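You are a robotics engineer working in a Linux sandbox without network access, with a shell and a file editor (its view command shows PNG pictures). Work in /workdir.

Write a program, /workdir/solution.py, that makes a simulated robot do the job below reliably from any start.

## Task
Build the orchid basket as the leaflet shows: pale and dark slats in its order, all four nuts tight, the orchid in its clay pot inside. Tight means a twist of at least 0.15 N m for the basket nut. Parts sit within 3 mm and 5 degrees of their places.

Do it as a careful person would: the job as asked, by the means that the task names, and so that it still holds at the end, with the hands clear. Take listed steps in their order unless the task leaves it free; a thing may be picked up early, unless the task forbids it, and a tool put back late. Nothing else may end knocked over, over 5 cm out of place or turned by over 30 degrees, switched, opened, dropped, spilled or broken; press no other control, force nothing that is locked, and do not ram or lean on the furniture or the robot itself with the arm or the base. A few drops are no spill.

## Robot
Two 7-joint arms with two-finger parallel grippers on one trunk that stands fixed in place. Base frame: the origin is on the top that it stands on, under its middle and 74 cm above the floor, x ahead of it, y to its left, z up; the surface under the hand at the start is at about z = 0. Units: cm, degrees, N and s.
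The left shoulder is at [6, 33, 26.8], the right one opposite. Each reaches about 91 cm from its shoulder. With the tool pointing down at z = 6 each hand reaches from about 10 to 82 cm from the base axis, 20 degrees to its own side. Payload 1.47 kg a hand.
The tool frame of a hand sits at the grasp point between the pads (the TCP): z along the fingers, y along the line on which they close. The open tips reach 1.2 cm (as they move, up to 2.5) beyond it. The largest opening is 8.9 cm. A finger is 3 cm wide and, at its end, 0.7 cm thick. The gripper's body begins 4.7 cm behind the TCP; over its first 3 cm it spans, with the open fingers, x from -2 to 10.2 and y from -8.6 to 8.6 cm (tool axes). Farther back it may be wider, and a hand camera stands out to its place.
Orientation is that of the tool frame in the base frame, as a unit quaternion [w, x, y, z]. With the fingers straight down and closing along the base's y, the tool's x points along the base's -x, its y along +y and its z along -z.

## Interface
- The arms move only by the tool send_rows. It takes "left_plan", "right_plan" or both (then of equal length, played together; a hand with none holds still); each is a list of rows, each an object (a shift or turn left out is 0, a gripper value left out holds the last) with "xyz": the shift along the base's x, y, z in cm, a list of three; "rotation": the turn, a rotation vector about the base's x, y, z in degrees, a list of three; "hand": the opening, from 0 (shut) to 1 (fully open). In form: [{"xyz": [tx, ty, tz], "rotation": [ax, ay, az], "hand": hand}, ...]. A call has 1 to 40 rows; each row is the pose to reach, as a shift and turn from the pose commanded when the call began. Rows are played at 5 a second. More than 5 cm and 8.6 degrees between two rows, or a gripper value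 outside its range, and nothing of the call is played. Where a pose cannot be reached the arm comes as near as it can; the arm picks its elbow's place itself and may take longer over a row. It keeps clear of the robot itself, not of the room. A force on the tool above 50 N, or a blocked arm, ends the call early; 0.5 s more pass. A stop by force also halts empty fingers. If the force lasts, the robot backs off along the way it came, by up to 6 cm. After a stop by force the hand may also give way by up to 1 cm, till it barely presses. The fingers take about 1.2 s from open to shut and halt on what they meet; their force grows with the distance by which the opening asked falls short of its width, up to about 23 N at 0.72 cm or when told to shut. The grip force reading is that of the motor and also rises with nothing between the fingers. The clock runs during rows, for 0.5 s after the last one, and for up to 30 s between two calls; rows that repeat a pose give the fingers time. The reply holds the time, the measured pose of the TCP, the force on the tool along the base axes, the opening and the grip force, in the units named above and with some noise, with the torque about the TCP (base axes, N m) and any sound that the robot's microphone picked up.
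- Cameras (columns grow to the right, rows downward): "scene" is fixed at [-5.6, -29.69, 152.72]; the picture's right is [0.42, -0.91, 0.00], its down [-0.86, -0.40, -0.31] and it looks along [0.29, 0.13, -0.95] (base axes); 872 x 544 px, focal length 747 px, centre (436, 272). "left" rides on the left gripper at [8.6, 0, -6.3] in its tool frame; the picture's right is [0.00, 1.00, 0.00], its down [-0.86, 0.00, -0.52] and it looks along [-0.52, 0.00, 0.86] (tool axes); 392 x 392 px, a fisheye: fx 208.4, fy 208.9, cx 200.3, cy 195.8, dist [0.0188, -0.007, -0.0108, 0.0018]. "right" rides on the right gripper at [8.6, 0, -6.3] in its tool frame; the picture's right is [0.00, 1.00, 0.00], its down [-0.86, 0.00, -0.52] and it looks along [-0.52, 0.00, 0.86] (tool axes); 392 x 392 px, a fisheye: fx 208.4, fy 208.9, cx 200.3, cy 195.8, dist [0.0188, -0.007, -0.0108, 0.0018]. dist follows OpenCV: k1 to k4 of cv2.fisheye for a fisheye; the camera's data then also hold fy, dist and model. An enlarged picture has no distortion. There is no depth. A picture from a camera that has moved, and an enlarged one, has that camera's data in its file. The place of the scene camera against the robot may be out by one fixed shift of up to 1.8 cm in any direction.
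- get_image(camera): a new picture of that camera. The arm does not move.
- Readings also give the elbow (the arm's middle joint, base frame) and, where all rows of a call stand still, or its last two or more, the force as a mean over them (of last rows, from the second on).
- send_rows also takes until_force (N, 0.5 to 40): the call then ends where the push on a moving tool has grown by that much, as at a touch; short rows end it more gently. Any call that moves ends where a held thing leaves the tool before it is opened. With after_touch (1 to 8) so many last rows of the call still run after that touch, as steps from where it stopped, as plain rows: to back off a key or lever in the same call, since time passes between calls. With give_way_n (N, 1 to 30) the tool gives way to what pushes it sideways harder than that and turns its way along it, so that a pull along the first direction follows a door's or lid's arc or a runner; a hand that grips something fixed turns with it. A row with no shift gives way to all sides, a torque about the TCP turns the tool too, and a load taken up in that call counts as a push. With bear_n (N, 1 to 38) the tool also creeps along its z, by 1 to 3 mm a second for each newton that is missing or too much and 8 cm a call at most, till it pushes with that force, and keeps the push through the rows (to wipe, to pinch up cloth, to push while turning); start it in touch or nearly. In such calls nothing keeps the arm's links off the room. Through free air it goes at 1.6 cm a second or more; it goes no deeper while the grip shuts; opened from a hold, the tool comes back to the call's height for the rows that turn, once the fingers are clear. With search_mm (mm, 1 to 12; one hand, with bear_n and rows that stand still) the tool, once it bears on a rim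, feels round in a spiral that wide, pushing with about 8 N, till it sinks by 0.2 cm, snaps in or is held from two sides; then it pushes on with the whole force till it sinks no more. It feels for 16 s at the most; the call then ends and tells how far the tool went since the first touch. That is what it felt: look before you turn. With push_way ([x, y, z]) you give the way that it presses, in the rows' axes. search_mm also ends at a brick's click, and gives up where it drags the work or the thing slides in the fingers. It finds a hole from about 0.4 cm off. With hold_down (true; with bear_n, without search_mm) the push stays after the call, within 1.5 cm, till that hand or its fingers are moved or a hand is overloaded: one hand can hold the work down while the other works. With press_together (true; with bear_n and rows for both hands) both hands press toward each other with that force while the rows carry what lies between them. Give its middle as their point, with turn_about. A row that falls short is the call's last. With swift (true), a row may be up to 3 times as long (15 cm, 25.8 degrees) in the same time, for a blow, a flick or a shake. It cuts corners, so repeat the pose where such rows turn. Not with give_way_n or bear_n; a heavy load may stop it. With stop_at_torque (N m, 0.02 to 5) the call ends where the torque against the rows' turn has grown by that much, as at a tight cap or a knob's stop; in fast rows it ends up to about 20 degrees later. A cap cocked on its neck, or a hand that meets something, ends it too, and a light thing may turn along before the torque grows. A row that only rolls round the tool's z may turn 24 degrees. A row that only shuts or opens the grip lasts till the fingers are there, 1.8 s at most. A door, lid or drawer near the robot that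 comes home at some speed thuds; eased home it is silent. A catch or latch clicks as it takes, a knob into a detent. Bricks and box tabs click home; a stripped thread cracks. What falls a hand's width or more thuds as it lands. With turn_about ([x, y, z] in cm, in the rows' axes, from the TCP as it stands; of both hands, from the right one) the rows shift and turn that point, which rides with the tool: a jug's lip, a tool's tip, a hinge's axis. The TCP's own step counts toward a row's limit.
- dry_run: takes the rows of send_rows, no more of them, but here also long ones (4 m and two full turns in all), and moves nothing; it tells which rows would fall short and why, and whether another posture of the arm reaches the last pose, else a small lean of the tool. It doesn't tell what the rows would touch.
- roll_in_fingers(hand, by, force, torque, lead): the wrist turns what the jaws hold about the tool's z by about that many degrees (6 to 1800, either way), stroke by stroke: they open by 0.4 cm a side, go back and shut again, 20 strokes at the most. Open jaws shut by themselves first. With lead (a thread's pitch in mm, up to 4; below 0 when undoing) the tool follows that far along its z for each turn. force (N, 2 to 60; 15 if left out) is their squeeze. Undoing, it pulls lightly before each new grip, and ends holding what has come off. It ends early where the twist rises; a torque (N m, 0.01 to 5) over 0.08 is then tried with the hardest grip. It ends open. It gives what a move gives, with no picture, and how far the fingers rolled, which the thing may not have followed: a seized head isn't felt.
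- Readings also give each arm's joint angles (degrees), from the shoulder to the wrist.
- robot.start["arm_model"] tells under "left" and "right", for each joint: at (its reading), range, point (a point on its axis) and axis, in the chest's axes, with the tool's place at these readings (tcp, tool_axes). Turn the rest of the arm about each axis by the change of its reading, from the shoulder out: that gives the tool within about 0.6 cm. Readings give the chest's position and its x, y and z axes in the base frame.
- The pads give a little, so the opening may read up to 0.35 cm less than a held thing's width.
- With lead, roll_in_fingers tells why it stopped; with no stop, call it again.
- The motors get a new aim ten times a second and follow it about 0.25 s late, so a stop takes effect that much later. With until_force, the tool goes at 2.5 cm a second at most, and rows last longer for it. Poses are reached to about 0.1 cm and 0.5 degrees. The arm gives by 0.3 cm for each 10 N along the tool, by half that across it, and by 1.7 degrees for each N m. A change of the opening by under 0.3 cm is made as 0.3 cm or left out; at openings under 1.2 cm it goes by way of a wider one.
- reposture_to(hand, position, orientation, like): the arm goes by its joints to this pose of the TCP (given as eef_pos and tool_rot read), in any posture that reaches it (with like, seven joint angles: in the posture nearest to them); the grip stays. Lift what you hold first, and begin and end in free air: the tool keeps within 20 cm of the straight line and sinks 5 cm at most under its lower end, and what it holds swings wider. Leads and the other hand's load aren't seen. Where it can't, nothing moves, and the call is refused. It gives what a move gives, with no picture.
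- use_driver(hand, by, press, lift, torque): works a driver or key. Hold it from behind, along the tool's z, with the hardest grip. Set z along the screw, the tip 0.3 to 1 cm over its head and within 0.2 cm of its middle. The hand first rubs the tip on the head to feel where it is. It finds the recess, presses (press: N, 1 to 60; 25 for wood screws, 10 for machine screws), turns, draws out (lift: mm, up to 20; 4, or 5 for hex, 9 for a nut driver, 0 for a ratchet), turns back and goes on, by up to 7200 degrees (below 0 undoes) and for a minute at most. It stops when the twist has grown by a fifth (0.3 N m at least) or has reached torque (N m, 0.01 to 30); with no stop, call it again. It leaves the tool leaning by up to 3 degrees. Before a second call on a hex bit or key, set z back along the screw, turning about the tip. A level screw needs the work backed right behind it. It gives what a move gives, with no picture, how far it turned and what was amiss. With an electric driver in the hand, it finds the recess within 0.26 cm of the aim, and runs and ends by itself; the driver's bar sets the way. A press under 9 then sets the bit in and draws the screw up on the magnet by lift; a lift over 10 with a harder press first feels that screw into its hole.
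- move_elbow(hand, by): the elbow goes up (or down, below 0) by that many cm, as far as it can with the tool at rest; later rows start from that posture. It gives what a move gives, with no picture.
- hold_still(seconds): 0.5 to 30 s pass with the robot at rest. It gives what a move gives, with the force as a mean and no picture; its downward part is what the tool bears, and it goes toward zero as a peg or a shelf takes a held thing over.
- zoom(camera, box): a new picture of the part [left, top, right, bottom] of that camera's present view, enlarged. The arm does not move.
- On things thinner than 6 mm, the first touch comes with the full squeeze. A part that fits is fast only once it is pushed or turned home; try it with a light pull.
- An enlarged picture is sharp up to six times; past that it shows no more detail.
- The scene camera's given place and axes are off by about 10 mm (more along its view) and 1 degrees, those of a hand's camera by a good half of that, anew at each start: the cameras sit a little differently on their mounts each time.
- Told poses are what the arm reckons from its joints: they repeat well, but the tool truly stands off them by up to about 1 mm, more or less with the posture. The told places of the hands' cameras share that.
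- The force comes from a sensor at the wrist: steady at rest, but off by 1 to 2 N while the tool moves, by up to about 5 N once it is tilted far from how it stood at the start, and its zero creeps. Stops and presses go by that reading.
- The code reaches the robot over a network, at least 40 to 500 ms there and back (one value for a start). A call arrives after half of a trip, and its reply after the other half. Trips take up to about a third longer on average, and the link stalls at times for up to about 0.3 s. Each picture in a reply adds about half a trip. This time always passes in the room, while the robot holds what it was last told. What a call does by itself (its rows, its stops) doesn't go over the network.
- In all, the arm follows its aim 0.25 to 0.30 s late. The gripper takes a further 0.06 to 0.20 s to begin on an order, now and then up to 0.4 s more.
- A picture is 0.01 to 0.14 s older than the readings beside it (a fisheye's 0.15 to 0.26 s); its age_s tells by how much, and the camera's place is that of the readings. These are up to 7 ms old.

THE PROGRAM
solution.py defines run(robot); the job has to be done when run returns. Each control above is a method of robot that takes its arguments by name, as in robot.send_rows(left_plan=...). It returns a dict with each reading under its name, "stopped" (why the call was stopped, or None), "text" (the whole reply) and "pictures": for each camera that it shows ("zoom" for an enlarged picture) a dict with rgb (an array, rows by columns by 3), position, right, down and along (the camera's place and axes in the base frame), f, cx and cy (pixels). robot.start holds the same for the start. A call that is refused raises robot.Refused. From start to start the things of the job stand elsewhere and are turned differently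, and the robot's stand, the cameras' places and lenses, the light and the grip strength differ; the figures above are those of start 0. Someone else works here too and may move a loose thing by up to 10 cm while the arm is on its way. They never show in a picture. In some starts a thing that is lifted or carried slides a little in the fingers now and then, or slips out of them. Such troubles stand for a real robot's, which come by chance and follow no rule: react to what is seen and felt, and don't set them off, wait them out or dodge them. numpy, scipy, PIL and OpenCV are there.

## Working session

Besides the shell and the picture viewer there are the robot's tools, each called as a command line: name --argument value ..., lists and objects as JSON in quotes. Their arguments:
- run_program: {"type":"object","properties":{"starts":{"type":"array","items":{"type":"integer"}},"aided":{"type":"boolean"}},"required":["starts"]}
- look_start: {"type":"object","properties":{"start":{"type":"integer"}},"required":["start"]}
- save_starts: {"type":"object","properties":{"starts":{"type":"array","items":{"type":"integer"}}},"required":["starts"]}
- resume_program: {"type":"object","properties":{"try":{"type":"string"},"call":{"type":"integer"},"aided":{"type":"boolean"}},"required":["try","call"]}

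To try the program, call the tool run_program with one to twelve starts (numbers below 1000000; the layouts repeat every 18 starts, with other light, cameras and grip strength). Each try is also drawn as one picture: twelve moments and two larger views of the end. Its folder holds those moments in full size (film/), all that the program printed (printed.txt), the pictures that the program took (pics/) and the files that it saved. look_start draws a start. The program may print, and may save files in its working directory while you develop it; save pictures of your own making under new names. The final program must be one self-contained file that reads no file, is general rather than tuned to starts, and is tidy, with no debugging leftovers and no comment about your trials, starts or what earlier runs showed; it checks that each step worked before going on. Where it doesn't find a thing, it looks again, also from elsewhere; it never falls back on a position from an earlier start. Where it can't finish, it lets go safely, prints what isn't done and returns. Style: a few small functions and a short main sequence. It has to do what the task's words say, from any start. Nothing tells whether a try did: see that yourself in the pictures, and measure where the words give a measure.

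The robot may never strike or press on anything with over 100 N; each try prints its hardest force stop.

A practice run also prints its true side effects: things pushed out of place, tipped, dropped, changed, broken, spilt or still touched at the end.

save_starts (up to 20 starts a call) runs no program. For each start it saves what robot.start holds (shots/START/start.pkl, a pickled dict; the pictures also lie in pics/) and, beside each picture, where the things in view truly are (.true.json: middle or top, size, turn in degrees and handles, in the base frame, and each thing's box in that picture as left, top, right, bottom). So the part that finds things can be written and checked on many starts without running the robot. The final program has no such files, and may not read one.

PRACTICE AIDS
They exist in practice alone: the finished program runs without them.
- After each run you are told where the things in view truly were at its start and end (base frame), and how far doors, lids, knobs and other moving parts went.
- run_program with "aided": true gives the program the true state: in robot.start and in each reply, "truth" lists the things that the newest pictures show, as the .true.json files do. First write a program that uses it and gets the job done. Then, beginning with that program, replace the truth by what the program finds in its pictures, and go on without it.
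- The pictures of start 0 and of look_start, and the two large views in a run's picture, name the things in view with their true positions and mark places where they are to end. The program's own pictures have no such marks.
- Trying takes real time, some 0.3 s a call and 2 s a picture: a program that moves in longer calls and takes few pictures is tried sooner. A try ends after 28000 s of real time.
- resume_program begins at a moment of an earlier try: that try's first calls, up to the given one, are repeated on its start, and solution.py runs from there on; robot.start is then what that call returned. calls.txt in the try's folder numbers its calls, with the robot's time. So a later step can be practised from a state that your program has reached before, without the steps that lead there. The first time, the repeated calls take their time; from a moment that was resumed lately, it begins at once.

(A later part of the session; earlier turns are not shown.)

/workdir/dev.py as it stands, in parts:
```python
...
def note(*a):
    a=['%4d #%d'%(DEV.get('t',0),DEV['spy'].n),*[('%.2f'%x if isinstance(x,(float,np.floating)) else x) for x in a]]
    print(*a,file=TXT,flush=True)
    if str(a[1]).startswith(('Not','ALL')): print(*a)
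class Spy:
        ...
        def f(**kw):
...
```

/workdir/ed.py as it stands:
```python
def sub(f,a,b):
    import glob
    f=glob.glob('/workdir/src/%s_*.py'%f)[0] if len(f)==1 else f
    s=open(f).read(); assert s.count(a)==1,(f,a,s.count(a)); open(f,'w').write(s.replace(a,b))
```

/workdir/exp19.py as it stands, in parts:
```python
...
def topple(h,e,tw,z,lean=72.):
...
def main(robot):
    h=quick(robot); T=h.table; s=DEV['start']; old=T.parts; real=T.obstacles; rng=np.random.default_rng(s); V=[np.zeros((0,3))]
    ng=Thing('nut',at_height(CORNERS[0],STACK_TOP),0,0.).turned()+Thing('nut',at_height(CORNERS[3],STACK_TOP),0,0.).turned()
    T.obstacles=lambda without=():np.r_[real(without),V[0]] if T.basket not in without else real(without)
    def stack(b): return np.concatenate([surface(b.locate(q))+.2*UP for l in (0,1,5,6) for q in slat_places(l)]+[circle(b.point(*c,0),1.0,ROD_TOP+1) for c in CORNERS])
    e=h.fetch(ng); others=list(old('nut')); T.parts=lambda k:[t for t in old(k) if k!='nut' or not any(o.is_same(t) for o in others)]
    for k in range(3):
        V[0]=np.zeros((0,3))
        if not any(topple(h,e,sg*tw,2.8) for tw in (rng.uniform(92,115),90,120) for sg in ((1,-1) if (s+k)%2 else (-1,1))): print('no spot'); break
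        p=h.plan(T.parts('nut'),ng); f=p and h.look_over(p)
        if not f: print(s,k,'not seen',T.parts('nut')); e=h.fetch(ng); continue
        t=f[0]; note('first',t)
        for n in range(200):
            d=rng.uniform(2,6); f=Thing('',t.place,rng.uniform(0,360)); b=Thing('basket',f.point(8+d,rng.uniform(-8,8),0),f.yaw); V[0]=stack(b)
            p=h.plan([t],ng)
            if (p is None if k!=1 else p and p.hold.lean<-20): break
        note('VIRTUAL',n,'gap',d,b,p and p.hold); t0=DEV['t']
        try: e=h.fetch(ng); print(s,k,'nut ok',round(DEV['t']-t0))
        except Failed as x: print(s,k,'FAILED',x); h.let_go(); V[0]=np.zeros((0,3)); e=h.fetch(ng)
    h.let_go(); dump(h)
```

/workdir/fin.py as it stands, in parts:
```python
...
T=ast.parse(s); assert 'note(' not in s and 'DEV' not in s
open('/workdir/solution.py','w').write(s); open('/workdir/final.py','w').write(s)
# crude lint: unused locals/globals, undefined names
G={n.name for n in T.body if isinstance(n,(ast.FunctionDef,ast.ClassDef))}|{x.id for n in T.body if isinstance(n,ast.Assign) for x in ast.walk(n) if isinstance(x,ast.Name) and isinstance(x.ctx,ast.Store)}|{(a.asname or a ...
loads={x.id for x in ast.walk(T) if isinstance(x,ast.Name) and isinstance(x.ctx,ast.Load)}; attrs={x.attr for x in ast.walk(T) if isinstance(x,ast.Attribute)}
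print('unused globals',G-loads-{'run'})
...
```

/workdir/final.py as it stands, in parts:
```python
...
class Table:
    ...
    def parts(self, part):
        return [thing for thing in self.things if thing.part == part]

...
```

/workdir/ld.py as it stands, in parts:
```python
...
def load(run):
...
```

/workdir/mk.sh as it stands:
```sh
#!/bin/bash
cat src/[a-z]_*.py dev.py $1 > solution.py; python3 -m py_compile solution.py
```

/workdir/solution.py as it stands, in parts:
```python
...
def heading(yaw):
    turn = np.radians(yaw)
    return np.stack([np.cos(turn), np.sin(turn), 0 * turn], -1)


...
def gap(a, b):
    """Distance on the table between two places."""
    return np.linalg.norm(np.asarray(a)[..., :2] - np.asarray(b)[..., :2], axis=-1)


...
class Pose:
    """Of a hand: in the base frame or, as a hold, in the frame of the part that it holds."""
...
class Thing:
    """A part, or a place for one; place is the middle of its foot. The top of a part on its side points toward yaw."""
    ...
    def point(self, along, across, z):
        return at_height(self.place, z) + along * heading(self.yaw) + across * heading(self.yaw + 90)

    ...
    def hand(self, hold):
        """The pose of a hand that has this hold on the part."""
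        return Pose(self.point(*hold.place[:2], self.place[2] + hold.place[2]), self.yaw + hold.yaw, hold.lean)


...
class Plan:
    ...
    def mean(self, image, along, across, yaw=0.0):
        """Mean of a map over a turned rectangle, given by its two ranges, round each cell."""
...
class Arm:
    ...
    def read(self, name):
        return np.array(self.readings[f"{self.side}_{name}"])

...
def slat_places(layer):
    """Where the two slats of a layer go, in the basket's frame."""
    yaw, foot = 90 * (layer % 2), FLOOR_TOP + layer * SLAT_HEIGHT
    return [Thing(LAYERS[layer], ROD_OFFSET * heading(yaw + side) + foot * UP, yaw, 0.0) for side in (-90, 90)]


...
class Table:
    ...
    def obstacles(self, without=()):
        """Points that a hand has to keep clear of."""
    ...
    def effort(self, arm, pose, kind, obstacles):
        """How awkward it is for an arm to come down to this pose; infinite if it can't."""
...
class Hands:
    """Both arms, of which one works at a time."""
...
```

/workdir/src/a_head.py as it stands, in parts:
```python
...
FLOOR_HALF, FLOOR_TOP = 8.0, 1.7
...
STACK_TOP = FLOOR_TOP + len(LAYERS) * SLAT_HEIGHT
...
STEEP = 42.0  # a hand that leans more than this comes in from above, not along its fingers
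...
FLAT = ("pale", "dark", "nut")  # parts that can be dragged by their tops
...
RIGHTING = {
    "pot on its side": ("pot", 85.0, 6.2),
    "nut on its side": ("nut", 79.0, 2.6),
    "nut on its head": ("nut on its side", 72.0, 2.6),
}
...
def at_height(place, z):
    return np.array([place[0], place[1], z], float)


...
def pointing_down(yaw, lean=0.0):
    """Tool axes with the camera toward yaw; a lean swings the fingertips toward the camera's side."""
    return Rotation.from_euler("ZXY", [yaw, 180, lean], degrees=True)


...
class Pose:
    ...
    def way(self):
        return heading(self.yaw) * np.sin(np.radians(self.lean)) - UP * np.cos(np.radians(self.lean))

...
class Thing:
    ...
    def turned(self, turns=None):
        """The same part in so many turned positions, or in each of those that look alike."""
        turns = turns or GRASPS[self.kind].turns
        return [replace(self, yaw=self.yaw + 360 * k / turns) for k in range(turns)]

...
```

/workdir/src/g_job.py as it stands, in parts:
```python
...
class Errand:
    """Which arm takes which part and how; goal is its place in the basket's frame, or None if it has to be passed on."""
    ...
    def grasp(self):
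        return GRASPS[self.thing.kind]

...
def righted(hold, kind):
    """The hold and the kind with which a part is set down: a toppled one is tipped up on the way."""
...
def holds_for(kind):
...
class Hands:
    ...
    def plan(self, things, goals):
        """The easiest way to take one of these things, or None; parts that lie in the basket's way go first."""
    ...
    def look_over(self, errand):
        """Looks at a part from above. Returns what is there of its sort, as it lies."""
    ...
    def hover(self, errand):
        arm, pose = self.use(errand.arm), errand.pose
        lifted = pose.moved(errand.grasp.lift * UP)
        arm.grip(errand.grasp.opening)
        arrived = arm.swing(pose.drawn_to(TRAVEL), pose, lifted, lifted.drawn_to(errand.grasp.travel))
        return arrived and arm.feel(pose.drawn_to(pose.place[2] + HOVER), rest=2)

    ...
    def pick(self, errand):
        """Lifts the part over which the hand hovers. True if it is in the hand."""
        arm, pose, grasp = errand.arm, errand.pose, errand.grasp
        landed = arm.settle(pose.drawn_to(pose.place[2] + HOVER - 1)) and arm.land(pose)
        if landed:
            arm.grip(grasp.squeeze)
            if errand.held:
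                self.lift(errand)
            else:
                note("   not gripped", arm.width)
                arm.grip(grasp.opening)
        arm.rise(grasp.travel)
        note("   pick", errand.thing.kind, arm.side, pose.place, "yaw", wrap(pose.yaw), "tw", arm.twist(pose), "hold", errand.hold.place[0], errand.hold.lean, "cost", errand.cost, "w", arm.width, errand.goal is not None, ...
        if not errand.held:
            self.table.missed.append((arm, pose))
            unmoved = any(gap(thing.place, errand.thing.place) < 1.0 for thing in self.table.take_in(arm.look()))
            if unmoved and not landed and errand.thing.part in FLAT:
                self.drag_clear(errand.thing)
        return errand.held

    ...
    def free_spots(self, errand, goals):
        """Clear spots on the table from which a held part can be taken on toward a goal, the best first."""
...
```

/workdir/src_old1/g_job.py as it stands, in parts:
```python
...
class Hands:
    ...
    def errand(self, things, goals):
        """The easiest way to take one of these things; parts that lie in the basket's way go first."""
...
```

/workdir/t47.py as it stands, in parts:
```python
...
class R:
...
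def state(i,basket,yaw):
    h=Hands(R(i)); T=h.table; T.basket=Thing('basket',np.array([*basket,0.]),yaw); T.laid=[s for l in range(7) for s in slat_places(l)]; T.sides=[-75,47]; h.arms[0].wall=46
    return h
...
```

```bash
cd /workdir && sed -n 84,96p runs/032_start40/notes.txt | sed -E 's/Thing\(kind=//g; s/place=array//g; s/np.float(32|64)//g; s/([0-9]\.[0-9]{2})[0-9]+/\1/g' | cut -c1-220; python3 - <<'E'
import pickle,numpy as np
np.set_printoptions(precision=2,suppress=True,linewidth=200)
for c in pickle.load(open('runs/032_start40/calls.pkl','rb')):
    if 356<=c['n']<=370:
        r=c['r']; side='left'; kw={k:(v if not k.endswith('plan') else (v[0],{a:np.round(b,1).tolist() for a,b in v[1].items()})) for k,v in c['kw'].items() if k in('until_force','bear_n','left_plan','right_plan')}
        print(c['n'],c['name'][:9],kw,np.array(r.get(side+'_eef_pos',[0])),'F',np.array(r.get(side+'_force',[0])),'w',r.get(side+'_grip_width'),str(r['stopped'])[:60])
E
python3 - <<'E'
import pickle
L=pickle.load(open('/workdir/runs/032_start40/log.pkl','rb'))
print([(l['n'],l['tag']) for l in L if 350<l['n']<385])
E
cat tile.py | head -30
```

```text
 863 #328    survey ['nut', ([ 41.18, -19.57,   0.  ]), yaw=0.0, score=(0.95))]
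 930 #353    drag 'nut', ([ 41.25, -19.23,   0.  ]), yaw=0.0, score=(0.77)) [-0.  -3.5  0. ] left Pose(([ 41.25, -19.23,   4.4 ]), yaw=0.0, lean=0.0) inf
 941 #358    lies 0.80 0.93 [-0.42 -0.1   0.  ] -140.00
 941 #358    no plan 'nut', ([ 41.25, -19.23,   0.  ]), yaw=0.0, score=(0.77))
 941 #358    drag 'nut on its side', ([ 41.05, -19.56,   0.  ]), yaw=220.0, score=(0.92)) [3.5 0.  0. ] left Pose(([ 41.05, -19.56,   4.4 ]), yaw=280.0, lean=0.0) 2.52
 969 #366 STOP 366 send_rows stopped in row 4 (left hand): the force on the tool passed its limit at 50 N (the readings are from after the stop); the commanded pose is now the measured one [41.65, -19.69, 4.82] [25.85, -
 977 #371    lies 0.81 0.93 [-0.17 -0.16  0.  ] -140.00
1004 #380    pick nut on its side left [ 41.17 -20.55   2.96] yaw -140.00 tw -83.29 hold 1.02 -15.00 cost 37.39 w 2.39 False 
1010 #382    put down nut [32.   -9.07  0.  ] 270.00 64.00
1021 #384    at [ 0.   -0.02 -0.01] True
1035 #393    nut nut 0.00 1.00
1048 #396    nut nut 0.04 1.00
1061 #403    pick nut right [31.97 -8.64  3.  ] yaw 30.00 tw -13.16 hold 0.00 0.00 cost 20.95 w 2.39 True 
356 reposture {} [27.91 35.42 33.97] F [ 0.   0.3 -0.4] w 0.0 None
357 get_image {} [0] F [0] w None None
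358 zoom {} [0] F [0] w None None
359 reposture {} [27.92 35.4  33.97] F [ 0.2 -0.1 -0.4] w 0.0 None
360 reposture {} [27.93 35.38 33.98] F [ 0.2 -0.1 -0.3] w 0.0 None
361 reposture {} [40.55 24.02 30.97] F [-0.1 -0.1 -0.2] w 0.0 None
362 reposture {} [46.32  4.52 28.03] F [ 0.2  0.  -0.1] w 0.0 None
363 reposture {} [ 41.15 -19.48  25.09] F [ 0.1  0.  -0.2] w 0.0 None
364 send_rows {'left_plan': (40, {'xyz': [-0.1, -0.1, -19.7], 'rotation': [0.1, 0.2, -0.2]}), 'until_force': 4.0} [ 40.91 -19.63   5.24] F [ 0.1  0.1 -0.1] w 0.0 None
365 send_rows {'left_plan': (11, {'xyz': [0.1, 0.1, -2.0], 'rotation': [-0.1, -0.2, 0.0]}), 'until_force': 4.0} [ 40.99 -19.67   4.84] F [-0.1  0.4  0.2] w 0.0 stopped in row 6 (left hand): the force on the tool changed 
366 send_rows {'left_plan': (12, {'xyz': [3.5, 0.0, 0.0], 'rotation': [0.0, -0.1, 0.0]}), 'bear_n': 5} [ 41.65 -19.69   4.82] F [0.2 0.5 0.4] w 0.0 stopped in row 4 (left hand): the force on the tool passed i
367 send_rows {'left_plan': (7, {'xyz': [0.0, -0.0, 20.2], 'rotation': [0.0, -0.2, 0.0]})} [ 41.6  -19.73  25.01] F [ 0.2  0.3 -0.6] w 0.0 None
368 get_image {} [0] F [0] w None None
369 reposture {} [ 42.28 -19.57  25.03] F [-0.1 -0.1 -0.2] w 0.0 None
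370 get_image {} [0] F [0] w None None
[(351, 'survey/fetch'), (353, 'survey/fetch'), (357, 'look_over/approach'), (358, 'look_over/approach'), (368, 'drag_clear/approach'), (370, 'look_over/approach'), (371, 'look_over/approach')]
import sys,cv2,numpy as np
def tile(files,out,cols=3,scale=1.0,label=True):
    ims=[]
    for f in files:
        im=cv2.imread(f) if isinstance(f,str) else f
        if scale!=1: im=cv2.resize(im,None,fx=scale,fy=scale,interpolation=cv2.INTER_CUBIC if scale>1 else cv2.INTER_AREA)
        im=im.copy()
        if label and isinstance(f,str): cv2.putText(im,f.split('/')[-1][:-4],(3,12),0,0.4,(0,0,255),1)
        ims.append(im)
    h=max(i.shape[0] for i in ims); w=max(i.shape[1] for i in ims)
    rows=(len(ims)+cols-1)//cols
    M=np.zeros((rows*h,cols*w,3),np.uint8)
    for k,i in enumerate(ims): M[k//cols*h:k//cols*h+i.shape[0],k%cols*w:k%cols*w+i.shape[1]]=i
    cv2.imwrite(out,M)
if __name__=='__main__':
    tile(sys.argv[3:],'v/t.png',int(sys.argv[1]),float(sys.argv[2]))
```

```bash
cd /workdir && rm -r src && cp -r src_old8 src && python3 fin.py && cmp solution.py final_v1.py; cat > t50.py <<'E'
from t47 import *
import ast,glob
rng=np.random.default_rng(0)
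def from_state(run):
    S=ast.literal_eval(open(run+'/state.txt').read()); s=int(run.split('start')[1])
    h=Hands(R(s%18)); T=h.table; mk=lambda t:Thing(t[0],np.array(t[1]),t[2],t[3])
    T.basket=mk(S['basket']); T.sides=S['sides']; h.arms[0].wall=T.sides[1]-1; T.leaflet=[np.array(e) for e in S['leaflet']]
    T.laid=[s for l in range(7) for s in slat_places(l)]; T.things=[mk(t) for t in S['things'] if t[0]=='orchid']; return h
def can(h,t,yaws,leans,ob):
    for lean,yaw,a in product(leans,yaws,h.arms):
        tilt=np.sin(np.radians(lean)); hold=Pose(np.array([.5,0,2.65+1.2*abs(tilt)])-2*tilt*heading(yaw),yaw,lean)
        if h.table.effort(a,t.hand(hold),t.kind,ob)<25: return True
    return False
if __name__=='__main__':
  L=(0,-15,15,-25,25,-35,35); res={}
  for run in sorted(glob.glob('runs/026_*')):
    h=from_state(run); T=h.table; ob=T.obstacles()
    for k in range(60):
        d=rng.uniform(1.3,20); side=rng.integers(4)*90; al=rng.uniform(-10,10)
        P=Thing('',T.basket.place,T.basket.yaw+side).point(8+d,al,0)
        if min(gap(ob,P))<1.3 or P[0]<18 or P[0]>56: continue
        t=Thing('nut on its side',P,rng.uniform(0,360))
        res.setdefault(int(d//5),[]).append([can(h,t,(0,),(-15,),ob),can(h,t,(0,),(-15,-25,-35),ob),can(h,t,(0,),(-15,-25,-35),ob) or can(h,t,(180,),(35,),ob),can(h,t,(0,180),(-15,-25,-35,35),ob),can(h,t,(0,180),L,ob),can(h,t,(0,90,180,270),L,ob),can(h,t,range(0,360,30),(0,12,-12,22,-22,35,-35),ob)])
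  print('v1 | 3 leans | +180@35 | 0/180 4 leans | 0/180 all | +faces | standing')
  for k in sorted(res): print(5*k,len(res[k]),np.mean(res[k],0))
E
time python3 t50.py
```

```text
unused globals set()
gap shadows {'a', 'b'}
box shadows {'a', 'b'}
1546 lines; long: [(773, 129), (1028, 129)]
v1 | 3 leans | +180@35 | 0/180 4 leans | 0/180 all | +faces | standing
0 134 [0.28 0.36 0.37 0.6  0.62 0.84 0.95]
5 164 [0.48 0.51 0.51 0.84 0.94 0.97 0.99]
10 122 [0.68 0.69 0.7  0.91 0.97 1.   1.  ]
15 102 [0.9  0.9  0.9  0.99 0.99 1.   1.  ]
real	0m22.644s
user	0m22.329s
sys	0m0.149s
```

```bash
cd /workdir && sed -n '/^def righted/,/^def is_fit_to_use/p' src/g_job.py >/dev/null && python3 - <<'E'
from ed import sub
sub('a','(0.5,), (-15.0,)),','(0.5,), (-15.0, -25.0, -35.0, 0.0, 15.0, 25.0, 35.0)),')
sub('a','(0.3,), (-8.0,)),','(0.3,), (-8.0, -22.0, -35.0, 12.0, 22.0, 35.0)),')
sub('a','''UP = np.array([0.0, 0.0, 1.0])
''','''HAND_CORNERS = [(-5.8, 0.0, -8.5), (11.0, 0.0, -6.0)]  # in tool axes: what meets the table first when the hand leans
UP = np.array([0.0, 0.0, 1.0])
''')
sub('g','''    """The hold and the kind with which a part is set down: a toppled one is tipped up on the way."""
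    if kind not in RIGHTING:
        return hold, kind
    kind, turn, height = RIGHTING[kind]
    lean = hold.lean + turn * heading(hold.yaw)[0]
    return Pose(height * UP - 2 * np.sin(np.radians(lean)) * heading(hold.yaw), hold.yaw, lean), kind
''','''    """The hold and the kind with which a part is set down: a toppled one is tipped up if the hand then clears the table."""
    if kind in RIGHTING:
        tipped, turn, height = RIGHTING[kind]
        lean = hold.lean + turn * heading(hold.yaw)[0]
        if height + pointing_down(0.0, lean).apply(HAND_CORNERS)[:, 2].min() > 0.5:
            return Pose(height * UP - 2 * np.sin(np.radians(lean)) * heading(hold.yaw), hold.yaw, lean), tipped
    return hold, kind
''')
sub('g','''        hold = Pose(np.array([offset, 0, grasp.height + 1.2 * abs(tilt)]) - 2 * tilt * heading(yaw), yaw, lean)
        if -46 < righted(hold, kind)[0].lean < 81:
            yield hold
''','''        yield Pose(np.array([offset, 0, grasp.height + 1.2 * abs(tilt)]) - 2 * tilt * heading(yaw), yaw, lean)
''')
sub('g','''            cost = min(effort, relay) + 0.35 * abs(hold.place[0]) + 0.15 * abs(hold.lean) + delay[thing]
''','''            stays_toppled = kind in RIGHTING and righted(hold, kind)[1] == kind
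            cost = min(effort, relay) + 12 * stays_toppled + 0.35 * abs(hold.place[0]) + 0.15 * abs(hold.lean) + delay[thing]
''')
sub('g','''        arm, kind = errand.arm, errand.thing.kind
        obstacles = self.table.obstacles()
''','''        arm, kind = errand.arm, errand.thing.kind
        holds = [errand.hold, next(holds_for(kind))] if kind in RIGHTING else [errand.hold]
        obstacles = self.table.obstacles()
''')
sub('g','''                efforts = {spot: self.table.effort(arm, spot.hand(errand.hold), kind, obstacles) for spot in turns}
''','''                efforts = {spot: max(self.table.effort(arm, spot.hand(hold), kind, obstacles) for hold in holds)
                           for spot in turns}
''')
sub('g','''(onward.goal or abs(errand.hold.lean) > STEEP)''','''(onward.goal or kind in RIGHTING or abs(errand.hold.lean) > STEEP)''')
E
cat > t51.py <<'E'
from t50 import *
for kind in RIGHTING: print(kind,[(h.yaw,h.lean,righted(h,kind)[1][-4:],round(righted(h,kind)[0].lean)) for h in holds_for(kind)])
for run in sorted(glob.glob('runs/026_*'))[::3]:
    h=from_state(run); T=h.table; out=[]
    goals=Thing('nut',at_height((6,6),STACK_TOP),0,0.).turned()
    for kind in RIGHTING:
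      g=goals if kind[0]=='n' else Thing("pot", FLOOR_TOP * UP, 0.0, 0.0).turned()
      for a in h.arms:
        for hold in holds_for(kind):
            hd,k=righted(hold,kind); e=Errand(0,a,Thing(k,np.zeros(3)),hd)
            sp=next(h.free_spots(e,g),None)
            on=sp and h.plan([sp],g)
            out.append('-' if sp is None else 'G' if on.goal else 'r' if k not in RIGHTING else 'R' if righted(on.hold,k)[1]!=k else 'X')
        out.append(' ')
    print(run[-7:],''.join(out),flush=True)
E
time python3 t51.py
```

```text
pot on its side [(0, -5.0, 'pot', 80), (180, -5.0, 'side', -5), (0, -20.0, 'pot', 65), (180, -20.0, 'side', -20), (0, -35.0, 'pot', 50), (180, -35.0, 'side', -35), (0, 40.0, 'side', 40), (180, 40.0, 'pot', -45)]
nut on its side [(0, -15.0, 'nut', 64), (180, -15.0, 'side', -15), (0, -25.0, 'nut', 54), (180, -25.0, 'side', -25), (0, -35.0, 'nut', 44), (180, -35.0, 'side', -35), (0, 0.0, 'side', 0), (180, 0.0, 'side', 0), (0, 15.0, 'side', 15), (180, 15.0, 'side', 15), (0, 25.0, 'side', 25), (180, 25.0, 'side', 25), (0, 35.0, 'side', 35), (180, 35.0, 'side', 35)]
nut on its head [(0, -8.0, 'side', 64), (0, -22.0, 'side', 50), (0, -35.0, 'side', 37), (0, 12.0, 'head', 12), (0, 22.0, 'head', 22), (0, 35.0, 'head', 35)]
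start73 GRGRGRRG GRGRGRRG GRGRGRRRRRRRRR GRGRGRRRRRRRRR RRRRRR RRRRRR 
start77 GRGRGRRG GRGRGRRG GRGRGRRRRRRRRR GRGRGRRRRRRRRR RRRRRR RRRRRR 
start81 GRGRGRRG GRGRGRRG GRGRGRRRRRRRRR GRGRGRRRRRRRRR RRRRRR RRRRRR 
start84 GRGRGRRG GRGRGRRG GRGRGRRRRRRRRR GRGRGRRRRRRRRR RRRRRR RRRRRR 
real	1m18.317s
user	1m18.353s
sys	0m0.120s
```

```bash
cd /workdir && python3 - <<'E'
from ed import sub
sub('g','not landed and errand.thing.part in FLAT','not landed and errand.thing.kind in FLAT')
sub('exp19.py',"if (p is None if k!=1 else p and p.hold.lean<-20): break","if p and h.plan([replace(t,kind='nut')],ng) and (righted(p.hold,t.kind)[1]==t.kind if k!=1 or n>120 else p.hold.lean<-30): break")
sub('exp19.py',"note('VIRTUAL',n,'gap',d,b,p and p.hold)","note('VIRTUAL',n,'gap',d,p and p.hold)")
sub('exp19.py',"t=f[0]; note('first',t)","""t=f[0]; note('first',t)
        if k==2 and t.kind=='nut on its side':
            e2=h.plan([replace(t,yaw=t.yaw+180)],ng)
            if e2 and e2.hold.yaw==0 and e2.hold.lean==-15 and h.hover(e2) and h.pick(e2):
                any(topple(h,replace(e2,thing=replace(e2.thing,kind='nut')),tw,2.8,62.) for tw in(100,-100,90,-90,120,-120)); p=h.plan(T.parts('nut'),ng); f=p and h.look_over(p)
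                if f: t=replace(f[0],kind='nut on its head') if f[0].kind=='nut' else f[0]; note('second',t)""")
E
./mk.sh exp19.py
```

```text
(no output)
```

run_program --starts '[26,36,37,40,43,46]' --aided true

```text
start 26: the program ran to its end; ended at 1260 s after 437 calls; force stops 0; side effects: none; picture: runs/033_start26/film.png
truly, at the start (base frame, cm): basket floor middle [18.5, -11.9, 5.7], turned -92.0 degrees; clay pot middle [43.8, 6.7, 3.8], turned -90.0 degrees; orchid middle [45.1, 19.9, 10.5], turned -81.0 degrees; pale basket slat middle [25.2, 1.1, 0.6], turned -9.0 degrees; pale basket slat middle [30.1, 6.6, 0.6], turned 2.0 degrees; pale basket slat middle [26.2, 11.3, 0.6], turned -3.0 degrees; pale basket slat middle [19.7, 36.4, 0.6], turned -10.0 degrees; dark basket slat middle [36.3, -17.3, 0.6], turned -4.0 degrees; dark basket slat middle [32.4, -27.5, 0.6], turned 155.0 degrees; dark basket slat middle [46.8, -51.6, 0.6], turned -162.0 degrees; dark basket slat middle [31.6, -40.1, 0.6], turned 18.0 degrees; pale basket slat middle [29.3, 19.7, 0.6], turned 11.0 degrees; pale basket slat middle [28.1, 25.6, 0.6], turned 4.0 degrees; pale basket slat middle [24.6, -51.9, 0.6], turned -1.0 degrees; pale basket slat middle [24.3, -65.5, 0.6], turned -34.0 degrees; dark basket slat middle [28.0, -46.5, 0.6], turned 3.0 degrees
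truly, at the end (base frame, cm): basket floor middle [18.5, -11.9, 5.7], turned -92.0 degrees; clay pot middle [43.8, 6.7, 3.8], turned -90.0 degrees; orchid middle [45.1, 19.9, 10.5], turned -81.0 degrees; pale basket slat middle [25.2, 1.1, 0.6], turned -9.0 degrees; pale basket slat middle [30.1, 6.6, 0.6], turned 2.0 degrees; pale basket slat middle [26.2, 11.3, 0.6], turned -3.0 degrees; pale basket slat middle [19.7, 36.4, 0.6], turned -10.0 degrees; dark basket slat middle [36.3, -17.3, 0.6], turned -4.0 degrees; dark basket slat middle [32.4, -27.5, 0.6], turned 155.0 degrees; dark basket slat middle [46.8, -51.6, 0.6], turned -162.0 degrees; dark basket slat middle [31.6, -40.1, 0.6], turned 18.0 degrees; pale basket slat middle [29.3, 19.7, 0.6], turned 11.0 degrees; pale basket slat middle [28.1, 25.6, 0.6], turned 4.0 degrees; pale basket slat middle [24.6, -51.9, 0.6], turned -1.0 degrees; pale basket slat middle [24.3, -65.5, 0.6], turned -34.0 degrees; dark basket slat middle [28.0, -46.5, 0.6], turned 3.0 degrees
26 0 FAILED no nut part could be picked up
26 1 nut ok 180
26 2 FAILED no nut part could be picked up
max elbow y 40.69 side 49.03960700883777 cpu 529 {'reposture_to': 959, 'get_image': 0, 'zoom': 0, 'send_rows': 301}

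start 36: the program ran to its end; ended at 1036 s after 373 calls; force stops 0; side effects: none; picture: runs/033_start36/film.png
truly, at the start (base frame, cm): basket floor middle [36.0, -13.0, 5.7], turned -90.0 degrees; clay pot middle [44.6, 3.3, 3.8], turned -12.0 degrees; orchid middle [53.6, 20.1, 10.5], turned -62.0 degrees; pale basket slat middle [23.9, 0.2, 0.6], turned -13.0 degrees; pale basket slat middle [29.7, 7.2, 0.6], turned -3.0 degrees; pale basket slat middle [31.7, 13.2, 0.6], turned -178.0 degrees; pale basket slat middle [22.6, 37.9, 0.6], turned -85.0 degrees; dark basket slat middle [26.3, -26.7, 0.6], turned 2.0 degrees; dark basket slat middle [49.1, -15.1, 0.6], turned 96.0 degrees; dark basket slat middle [21.8, -37.8, 0.6], turned 30.0 degrees; dark basket slat middle [34.0, -65.4, 0.6], turned -147.0 degrees; pale basket slat middle [33.6, 18.9, 0.6], turned 3.0 degrees; pale basket slat middle [35.4, 25.3, 0.6], turned -6.0 degrees; pale basket slat middle [58.0, -45.5, 0.6], turned -65.0 degrees; pale basket slat middle [34.2, -57.3, 0.6], turned 1.0 degrees; dark basket slat middle [40.7, -42.6, 0.6], turned -60.0 degrees
truly, at the end (base frame, cm): basket floor middle [36.0, -13.0, 5.7], turned -90.0 degrees; clay pot middle [44.6, 3.3, 3.8], turned -12.0 degrees; orchid middle [53.6, 20.1, 10.5], turned -62.0 degrees; pale basket slat middle [23.9, 0.2, 0.6], turned -13.0 degrees; pale basket slat middle [29.7, 7.2, 0.6], turned -3.0 degrees; pale basket slat middle [31.7, 13.2, 0.6], turned -178.0 degrees; pale basket slat middle [22.6, 37.9, 0.6], turned -85.0 degrees; dark basket slat middle [26.3, -26.7, 0.6], turned 2.0 degrees; dark basket slat middle [49.1, -15.1, 0.6], turned 96.0 degrees; dark basket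 slat middle [21.8, -37.8, 0.6], turned 30.0 degrees; dark basket slat middle [34.0, -65.4, 0.6], turned -147.0 degrees; pale basket slat middle [33.6, 18.9, 0.6], turned 3.0 degrees; pale basket slat middle [35.4, 25.3, 0.6], turned -6.0 degrees; pale basket slat middle [58.0, -45.5, 0.6], turned -65.0 degrees; pale basket slat middle [34.2, -57.3, 0.6], turned 1.0 degrees; dark basket slat middle [40.7, -42.6, 0.6], turned -60.0 degrees
36 0 FAILED no nut part could be picked up
36 1 nut ok 137
36 2 nut ok 217
max elbow y 38.81 side 48.90985295190811 cpu 247 {'reposture_to': 569, 'get_image': 0, 'zoom': 0, 'send_rows': 466}

start 37: the program ran to its end; ended at 517 s after 192 calls; force stops 0; side effects: none; picture: runs/033_start37/film.png
truly, at the start (base frame, cm): basket floor middle [26.9, -17.0, 5.7], turned 14.0 degrees; clay pot middle [51.9, 3.7, 3.8], turned 79.0 degrees; orchid middle [49.2, 17.7, 10.5], turned -92.0 degrees; pale basket slat middle [36.7, -3.6, 0.6], turned -1.0 degrees; pale basket slat middle [35.3, 1.8, 0.6], turned 2.0 degrees; pale basket slat middle [47.6, -9.8, 0.6], turned 1.0 degrees; pale basket slat middle [45.6, 35.9, 0.6], turned 163.0 degrees; dark basket slat middle [30.2, -29.7, 0.6], turned 0.0 degrees; dark basket slat middle [28.5, -36.7, 0.6], turned 11.0 degrees; dark basket slat middle [34.1, -45.4, 0.6], turned 5.0 degrees; dark basket slat middle [53.1, -32.7, 0.6], turned 105.0 degrees; pale basket slat middle [38.4, 29.2, 0.6], turned 7.0 degrees; pale basket slat middle [26.6, 19.1, 0.6], turned 1.0 degrees; pale basket slat middle [16.7, -64.7, 0.6], turned -125.0 degrees; pale basket slat middle [37.1, -68.5, 0.6], turned 143.0 degrees; dark basket slat middle [42.2, -53.4, 0.6],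 turned 9.0 degrees
truly, at the end (base frame, cm): basket floor middle [26.9, -17.0, 5.7], turned 14.0 degrees; clay pot middle [51.9, 3.7, 3.8], turned 79.0 degrees; orchid middle [49.2, 17.7, 10.5], turned -92.0 degrees; pale basket slat middle [36.7, -3.6, 0.6], turned -1.0 degrees; pale basket slat middle [35.3, 1.8, 0.6], turned 2.0 degrees; pale basket slat middle [47.6, -9.8, 0.6], turned 1.0 degrees; pale basket slat middle [45.6, 35.9, 0.6], turned 163.0 degrees; dark basket slat middle [30.2, -29.7, 0.6], turned 0.0 degrees; dark basket slat middle [28.5, -36.7, 0.6], turned 11.0 degrees; dark basket slat middle [34.1, -45.4, 0.6], turned 5.0 degrees; dark basket slat middle [53.1, -32.7, 0.6], turned 105.0 degrees; pale basket slat middle [38.4, 29.2, 0.6], turned 7.0 degrees; pale basket slat middle [26.6, 19.1, 0.6], turned 1.0 degrees; pale basket slat middle [16.7, -64.7, 0.6], turned -125.0 degrees; pale basket slat middle [37.1, -68.5, 0.6], turned 143.0 degrees; dark basket slat middle [42.2, -53.4, 0.6], turned 9.0 degrees
37 0 nut ok 139
37 1 nut ok 167
no spot
max elbow y 34.3 side 43.84008760868191 cpu 110 {'reposture_to': 235, 'get_image': 0, 'zoom': 0, 'send_rows': 282}

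start 40: the program ran to its end; ended at 928 s after 339 calls; force stops 0; side effects: none; picture: runs/033_start40/film.png
truly, at the start (base frame, cm): basket floor middle [19.0, -15.7, 5.7], turned 119.0 degrees; clay pot middle [43.8, 3.1, 3.8], turned 56.0 degrees; orchid middle [44.9, 16.7, 10.5], turned -109.0 degrees; pale basket slat middle [29.8, 0.2, 0.6], turned 7.0 degrees; pale basket slat middle [28.9, 7.1, 0.6], turned 2.0 degrees; pale basket slat middle [25.8, 11.9, 0.6], turned 1.0 degrees; pale basket slat middle [21.7, 16.2, 0.6], turned -5.0 degrees; dark basket slat middle [37.5, -20.8, 0.6], turned -95.0 degrees; dark basket slat middle [28.4, -35.8, 0.6], turned -3.0 degrees; dark basket slat middle [49.0, -35.7, 0.6], turned 178.0 degrees; dark basket slat middle [22.1, -41.4, 0.6], turned -1.0 degrees; pale basket slat middle [18.3, 22.3, 0.6], turned -2.0 degrees; pale basket slat middle [24.2, 35.6, 0.6], turned 150.0 degrees; pale basket slat middle [33.5, -51.8, 0.6], turned 3.0 degrees; pale basket slat middle [22.1, -60.8, 0.6], turned 168.0 degrees; dark basket slat middle [30.0, -46.0, 0.6], turned -6.0 degrees
truly, at the end (base frame, cm): basket floor middle [19.0, -15.7, 5.7], turned 119.0 degrees; clay pot middle [43.8, 3.1, 3.8], turned 56.0 degrees; orchid middle [44.9, 16.7, 10.5], turned -109.0 degrees; pale basket slat middle [29.8, 0.2, 0.6], turned 7.0 degrees; pale basket slat middle [28.9, 7.1, 0.6], turned 2.0 degrees; pale basket slat middle [25.8, 11.9, 0.6], turned 1.0 degrees; pale basket slat middle [21.7, 16.2, 0.6], turned -5.0 degrees; dark basket slat middle [37.5, -20.8, 0.6], turned -95.0 degrees; dark basket slat middle [28.4, -35.8, 0.6], turned -3.0 degrees; dark basket slat middle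 [49.0, -35.7, 0.6], turned 178.0 degrees; dark basket slat middle [22.1, -41.4, 0.6], turned -1.0 degrees; pale basket slat middle [18.3, 22.3, 0.6], turned -2.0 degrees; pale basket slat middle [24.2, 35.6, 0.6], turned 150.0 degrees; pale basket slat middle [33.5, -51.8, 0.6], turned 3.0 degrees; pale basket slat middle [22.1, -60.8, 0.6], turned 168.0 degrees; dark basket slat middle [30.0, -46.0, 0.6], turned -6.0 degrees
40 0 nut ok 134
40 1 nut ok 328
40 2 nut ok 164
max elbow y 38.0 side 48.85307780026195 cpu 254 {'reposture_to': 483, 'get_image': 0, 'zoom': 0, 'send_rows': 445}

start 43: the program ran to its end; ended at 1082 s after 426 calls; force stops 0; side effects: none; picture: runs/033_start43/film.png
truly, at the start (base frame, cm): basket floor middle [31.5, 23.4, 5.7], turned 106.0 degrees; clay pot middle [30.1, 44.0, 3.8], turned 173.0 degrees; orchid middle [45.0, 53.5, 10.5], turned -90.0 degrees; pale basket slat middle [20.4, 37.4, 0.6], turned 4.0 degrees; pale basket slat middle [57.4, 56.9, 0.6], turned -67.0 degrees; pale basket slat middle [49.0, 33.1, 0.6], turned 89.0 degrees; pale basket slat middle [26.6, 51.0, 0.6], turned 1.0 degrees; dark basket slat middle [25.9, 8.4, 0.6], turned -10.0 degrees; dark basket slat middle [23.9, 2.7, 0.6], turned -2.0 degrees; dark basket slat middle [29.0, -2.0, 0.6], turned -1.0 degrees; dark basket slat middle [29.0, -7.0, 0.6], turned 1.0 degrees; pale basket slat middle [32.4, 74.1, 0.6], turned 156.0 degrees; pale basket slat middle [30.6, 61.3, 0.6], turned 152.0 degrees; pale basket slat middle [35.0, -14.2, 0.6], turned 162.0 degrees; pale basket slat middle [37.3, -30.9, 0.6], turned -160.0 degrees; dark basket slat middle [12.3, -12.2, 0.6], turned 0.0 degrees
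truly, at the end (base frame, cm): basket floor middle [31.5, 23.4, 5.7], turned 106.0 degrees; clay pot middle [30.1, 44.0, 3.8], turned 173.0 degrees; orchid middle [45.0, 53.5, 10.5], turned -90.0 degrees; pale basket slat middle [20.4, 37.4, 0.6], turned 4.0 degrees; pale basket slat middle [57.4, 56.9, 0.6], turned -67.0 degrees; pale basket slat middle [49.0, 33.1, 0.6], turned 89.0 degrees; pale basket slat middle [26.6, 51.0, 0.6], turned 1.0 degrees; dark basket slat middle [25.9, 8.4, 0.6], turned -10.0 degrees; dark basket slat middle [23.9, 2.7, 0.6], turned -2.0 degrees; dark basket slat middle [29.0, -2.0, 0.6], turned -1.0 degrees; dark basket slat middle [29.0, -7.0, 0.6], turned 1.0 degrees; pale basket slat middle [32.4, 74.1, 0.6], turned 156.0 degrees; pale basket slat middle [30.6, 61.3, 0.6], turned 152.0 degrees; pale basket slat middle [35.0, -14.2, 0.6], turned 162.0 degrees; pale basket slat middle [37.3, -30.9, 0.6], turned -160.0 degrees; dark basket slat middle [12.3, -12.2, 0.6], turned 0.0 degrees
43 0 nut ok 300
43 1 nut ok 174
43 2 nut ok 222
max elbow y 51.52 side 84.11511424768716 cpu 255 {'reposture_to': 527, 'get_image': 0, 'zoom': 0, 'send_rows': 555}

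start 46: the program ran to its end; ended at 859 s after 299 calls; force stops 0; side effects: none; picture: runs/033_start46/film.png
truly, at the start (base frame, cm): basket floor middle [34.6, -18.6, 5.7], turned 171.0 degrees; clay pot middle [43.4, -3.2, 3.8], turned -171.0 degrees; orchid middle [53.5, 20.0, 10.5], turned -97.0 degrees; pale basket slat middle [26.6, -2.5, 0.6], turned 156.0 degrees; pale basket slat middle [35.9, 6.9, 0.6], turned -1.0 degrees; pale basket slat middle [34.0, 11.4, 0.6], turned -5.0 degrees; pale basket slat middle [34.0, 16.0, 0.6], turned 1.0 degrees; dark basket slat middle [49.7, -3.8, 0.6], turned -90.0 degrees; dark basket slat middle [27.9, -33.2, 0.6], turned -175.0 degrees; dark basket slat middle [28.6, -49.5, 0.6], turned 175.0 degrees; dark basket slat middle [27.9, -41.9, 0.6], turned -174.0 degrees; pale basket slat middle [23.2, 20.6, 0.6], turned 2.0 degrees; pale basket slat middle [31.4, 29.8, 0.6], turned 2.0 degrees; pale basket slat middle [30.8, -63.6, 0.6], turned -170.0 degrees; pale basket slat middle [36.8, -56.3, 0.6], turned -13.0 degrees; dark basket slat middle [56.6, -46.3, 0.6], turned 9.0 degrees
truly, at the end (base frame, cm): basket floor middle [34.6, -18.6, 5.7], turned 171.0 degrees; clay pot middle [43.4, -3.2, 3.8], turned -171.0 degrees; orchid middle [53.5, 20.0, 10.5], turned -97.0 degrees; pale basket slat middle [26.6, -2.5, 0.6], turned 156.0 degrees; pale basket slat middle [35.9, 6.9, 0.6], turned -1.0 degrees; pale basket slat middle [34.0, 11.4, 0.6], turned -5.0 degrees; pale basket slat middle [34.0, 16.0, 0.6], turned 1.0 degrees; dark basket slat middle [49.7, -3.8, 0.6], turned -90.0 degrees; dark basket slat middle [27.9, -33.2, 0.6], turned -175.0 degrees; dark basket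 slat middle [28.6, -49.5, 0.6], turned 175.0 degrees; dark basket slat middle [27.9, -41.9, 0.6], turned -174.0 degrees; pale basket slat middle [23.2, 20.6, 0.6], turned 2.0 degrees; pale basket slat middle [31.4, 29.8, 0.6], turned 2.0 degrees; pale basket slat middle [30.8, -63.6, 0.6], turned -170.0 degrees; pale basket slat middle [36.8, -56.3, 0.6], turned -13.0 degrees; dark basket slat middle [56.6, -46.3, 0.6], turned 9.0 degrees
46 0 nut ok 241
46 1 nut ok 84
46 2 nut ok 231
max elbow y 39.5 side 48.849923695657594 cpu 171 {'reposture_to': 327, 'get_image': 0, 'zoom': 0, 'send_rows': 531}
```

```bash
cd /workdir; f(){ grep -v -E "basket|nut nut|lies|topple |low |grain|no topple" runs/033_start$1/notes.txt | sed -E 's/Thing\(kind=//g; s/place=array//g; s/np.float(32|64)//g; s/, score=[^)]*\)+//g; s/([0-9]\.[0-9]{2})[0-9]+/\1/g; s/ +/ /g' | cut -c1-150; }; echo == 26; f 26 | sed -n '2,200p' | awk 'NR<=22 || /VIRTUAL|first|second/ || NR>=40' | head -60; echo == 36; f 36 | sed -n 2,30p
```

```text
== 26
 159 #56 toppled ['nut', ([53.26, 11.42, 0. ]), yaw=0.0]
 164 #59 first 'nut on its side', ([53.43, 11.36, 0. ]), yaw=415.0
 164 #59 VIRTUAL 199 gap 2.01 None
 164 #59 survey ['nut', ([53.34, 11.23, 0. ]), yaw=0.0]
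 264 #83 drag 'nut', ([53.28, 11.43, 0. ]), yaw=0.0 [0. 3.5 0. ] left Pose(([53.28, 11.43, 4.4 ]), yaw=0.0, lean=0.0) inf
 264 #83 survey ['nut', ([53.28, 11.43, 0. ]), yaw=0.0]
 371 #120 drag 'nut', ([53.36, 11.06, 0. ]), yaw=0.0 [0. 3.5 0. ] left Pose(([53.36, 11.06, 4.4 ]), yaw=0.0, lean=0.0) inf
 371 #120 survey ['nut', ([53.36, 11.06, 0. ]), yaw=0.0]
 457 #149 drag 'nut', ([53.37, 11.26, 0. ]), yaw=0.0 [0. 3.5 0. ] left Pose(([53.37, 11.26, 4.4 ]), yaw=0.0, lean=0.0) inf
 495 #163 pick nut on its side left [54.04 12.21 2.96] yaw 55.00 tw 78.39 hold 1.02 -15.00 cost 36.26 w 2.43 False 
 501 #165 put down nut [34. -9.09 0. ] 270.00 64.00
 513 #167 at [-0.03 -0.05 -0.1 ] True
 545 #182 pick nut left [33.94 -8.63 3. ] yaw -60.00 tw -3.87 hold 0.00 0.00 cost 20.74 w 2.50 True 
 572 #190 toppled ['nut', ([53.08, 13.45, 0. ]), yaw=0.0]
 577 #193 first 'nut on its side', ([53.17, 13.57, 0. ]), yaw=405.0
 577 #193 VIRTUAL 199 gap 2.11 Pose(([1.35, 0. , 3.16]), yaw=0, lean=-25.0)
 577 #193 survey ['nut', ([53.23, 13.52, 0. ]), yaw=0.0]
 708 #230 pick nut on its side left [54.15 14.58 3.16] yaw 50.00 tw 70.92 hold 1.35 -25.00 cost 38.03 w 2.50 False 
 714 #232 put down nut [34. -9.09 0. ] 270.00 54.00
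 725 #234 at [-0.02 -0.07 0.16] True
 757 #249 pick nut left [33.93 -8.97 3. ] yaw -60.00 tw -3.64 hold 0.00 0.00 cost 20.75 w 2.43 True 
 783 #257 toppled ['nut', ([53.08, 7.62, 0. ]), yaw=0.0]
 788 #260 first 'nut on its side', ([52.9 , 7.72, 0. ]), yaw=415.0
 788 #260 VIRTUAL 199 gap 4.84 None
1193 #412 pick nut on its side left [53.62 8.69 3.16] yaw 60.00 tw 87.04 hold 1.35 -25.00 cost 42.23 w 2.43 False 
1199 #414 put down nut [34. -9.12 0. ] 270.00 54.00
1210 #416 at [-0.04 0.01 0.1 ] True
1241 #430 pick nut left [33.97 -8.84 3. ] yaw -60.00 tw -3.76 hold 0.00 0.00 cost 20.75 w 2.40 True 
1241 #430 put down nut [33.97 -8.84 0. ] 300.00 0.00
1252 #432 at [0.04 0. 0.01] True
== 36
 160 #54 toppled ['nut', ([ 43.58, -25.7 , 0. ]), yaw=0.0]
 168 #57 first 'nut', ([ 43.42, -25.82, 0. ]), yaw=0.0
 168 #57 VIRTUAL 0 gap 3.59 Pose(([-0.75, 0. , 3.45]), yaw=0, lean=22.0)
 176 #60 no plan 'nut', ([ 43.42, -25.82, 0. ]), yaw=0.0
 191 #64 REFUSED left [ 27.57 -25.59 25. ] 0.00 35.00
 191 #66 no plan 'nut', ([ 43.64, -25.59, 0. ]), yaw=0.0
 199 #69 no plan 'nut', ([ 43.4 , -26.01, 0. ]), yaw=0.0
 216 #76 no plan 'nut', ([ 43.32, -25.71, 0. ]), yaw=0.0
 233 #83 no plan 'nut', ([ 43.55, -25.83, 0. ]), yaw=0.0
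 244 #86 no plan 'nut', ([ 43.56, -25.61, 0. ]), yaw=180.0
 260 #93 no plan 'nut', ([ 43.52, -25.72, 0. ]), yaw=0.0
 277 #100 no plan 'nut', ([ 43.46, -25.85, 0. ]), yaw=0.0
 277 #100 survey ['nut', ([ 43.44, -25.77, 0. ]), yaw=0.0]
 365 #130 no plan 'nut', ([ 43.62, -25.64, 0. ]), yaw=180.0
 381 #137 no plan 'nut', ([ 43.41, -25.71, 0. ]), yaw=0.0
 395 #141 REFUSED left [ 27.59 -25.86 25. ] 0.00 35.00
 395 #143 no plan 'nut', ([ 43.66, -25.86, 0. ]), yaw=0.0
 404 #146 no plan 'nut', ([ 43.43, -25.94, 0. ]), yaw=0.0
 419 #153 no plan 'nut', ([ 43.47, -25.81, 0. ]), yaw=0.0
 435 #160 no plan 'nut', ([ 43.42, -25.66, 0. ]), yaw=180.0
 435 #160 REFUSED left [ 27.52 -25.75 25. ] 0.00 35.00
 435 #162 no plan 'nut', ([ 43.59, -25.75, 0. ]), yaw=0.0
 486 #179 pick nut on its side right [ 43.63 -26.93 2.96] yaw -75.00 tw -84.17 hold 1.02 -15.00 cost 37.81 w 2.41 False 
 494 #181 put down nut [ 42. -29.16 0. ] 120.00 64.00
 505 #183 at [ 0. -0.05 -0.07] True
 541 #198 pick nut right [ 42.23 -29.74 3. ] yaw 0.00 tw -5.14 hold 0.00 0.00 cost 22.26 w 2.41 True 
 568 #206 toppled ['nut', ([ 43.53, -29.66, 0. ]), yaw=0.0]
 574 #209 first 'nut on its side', ([ 43.3 , -29.97, 0. ]), yaw=650.0
 574 #209 VIRTUAL 1 gap 2.98 Pose(([1.65, 0. , 3.34]), yaw=0, lean=-35.0)
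```

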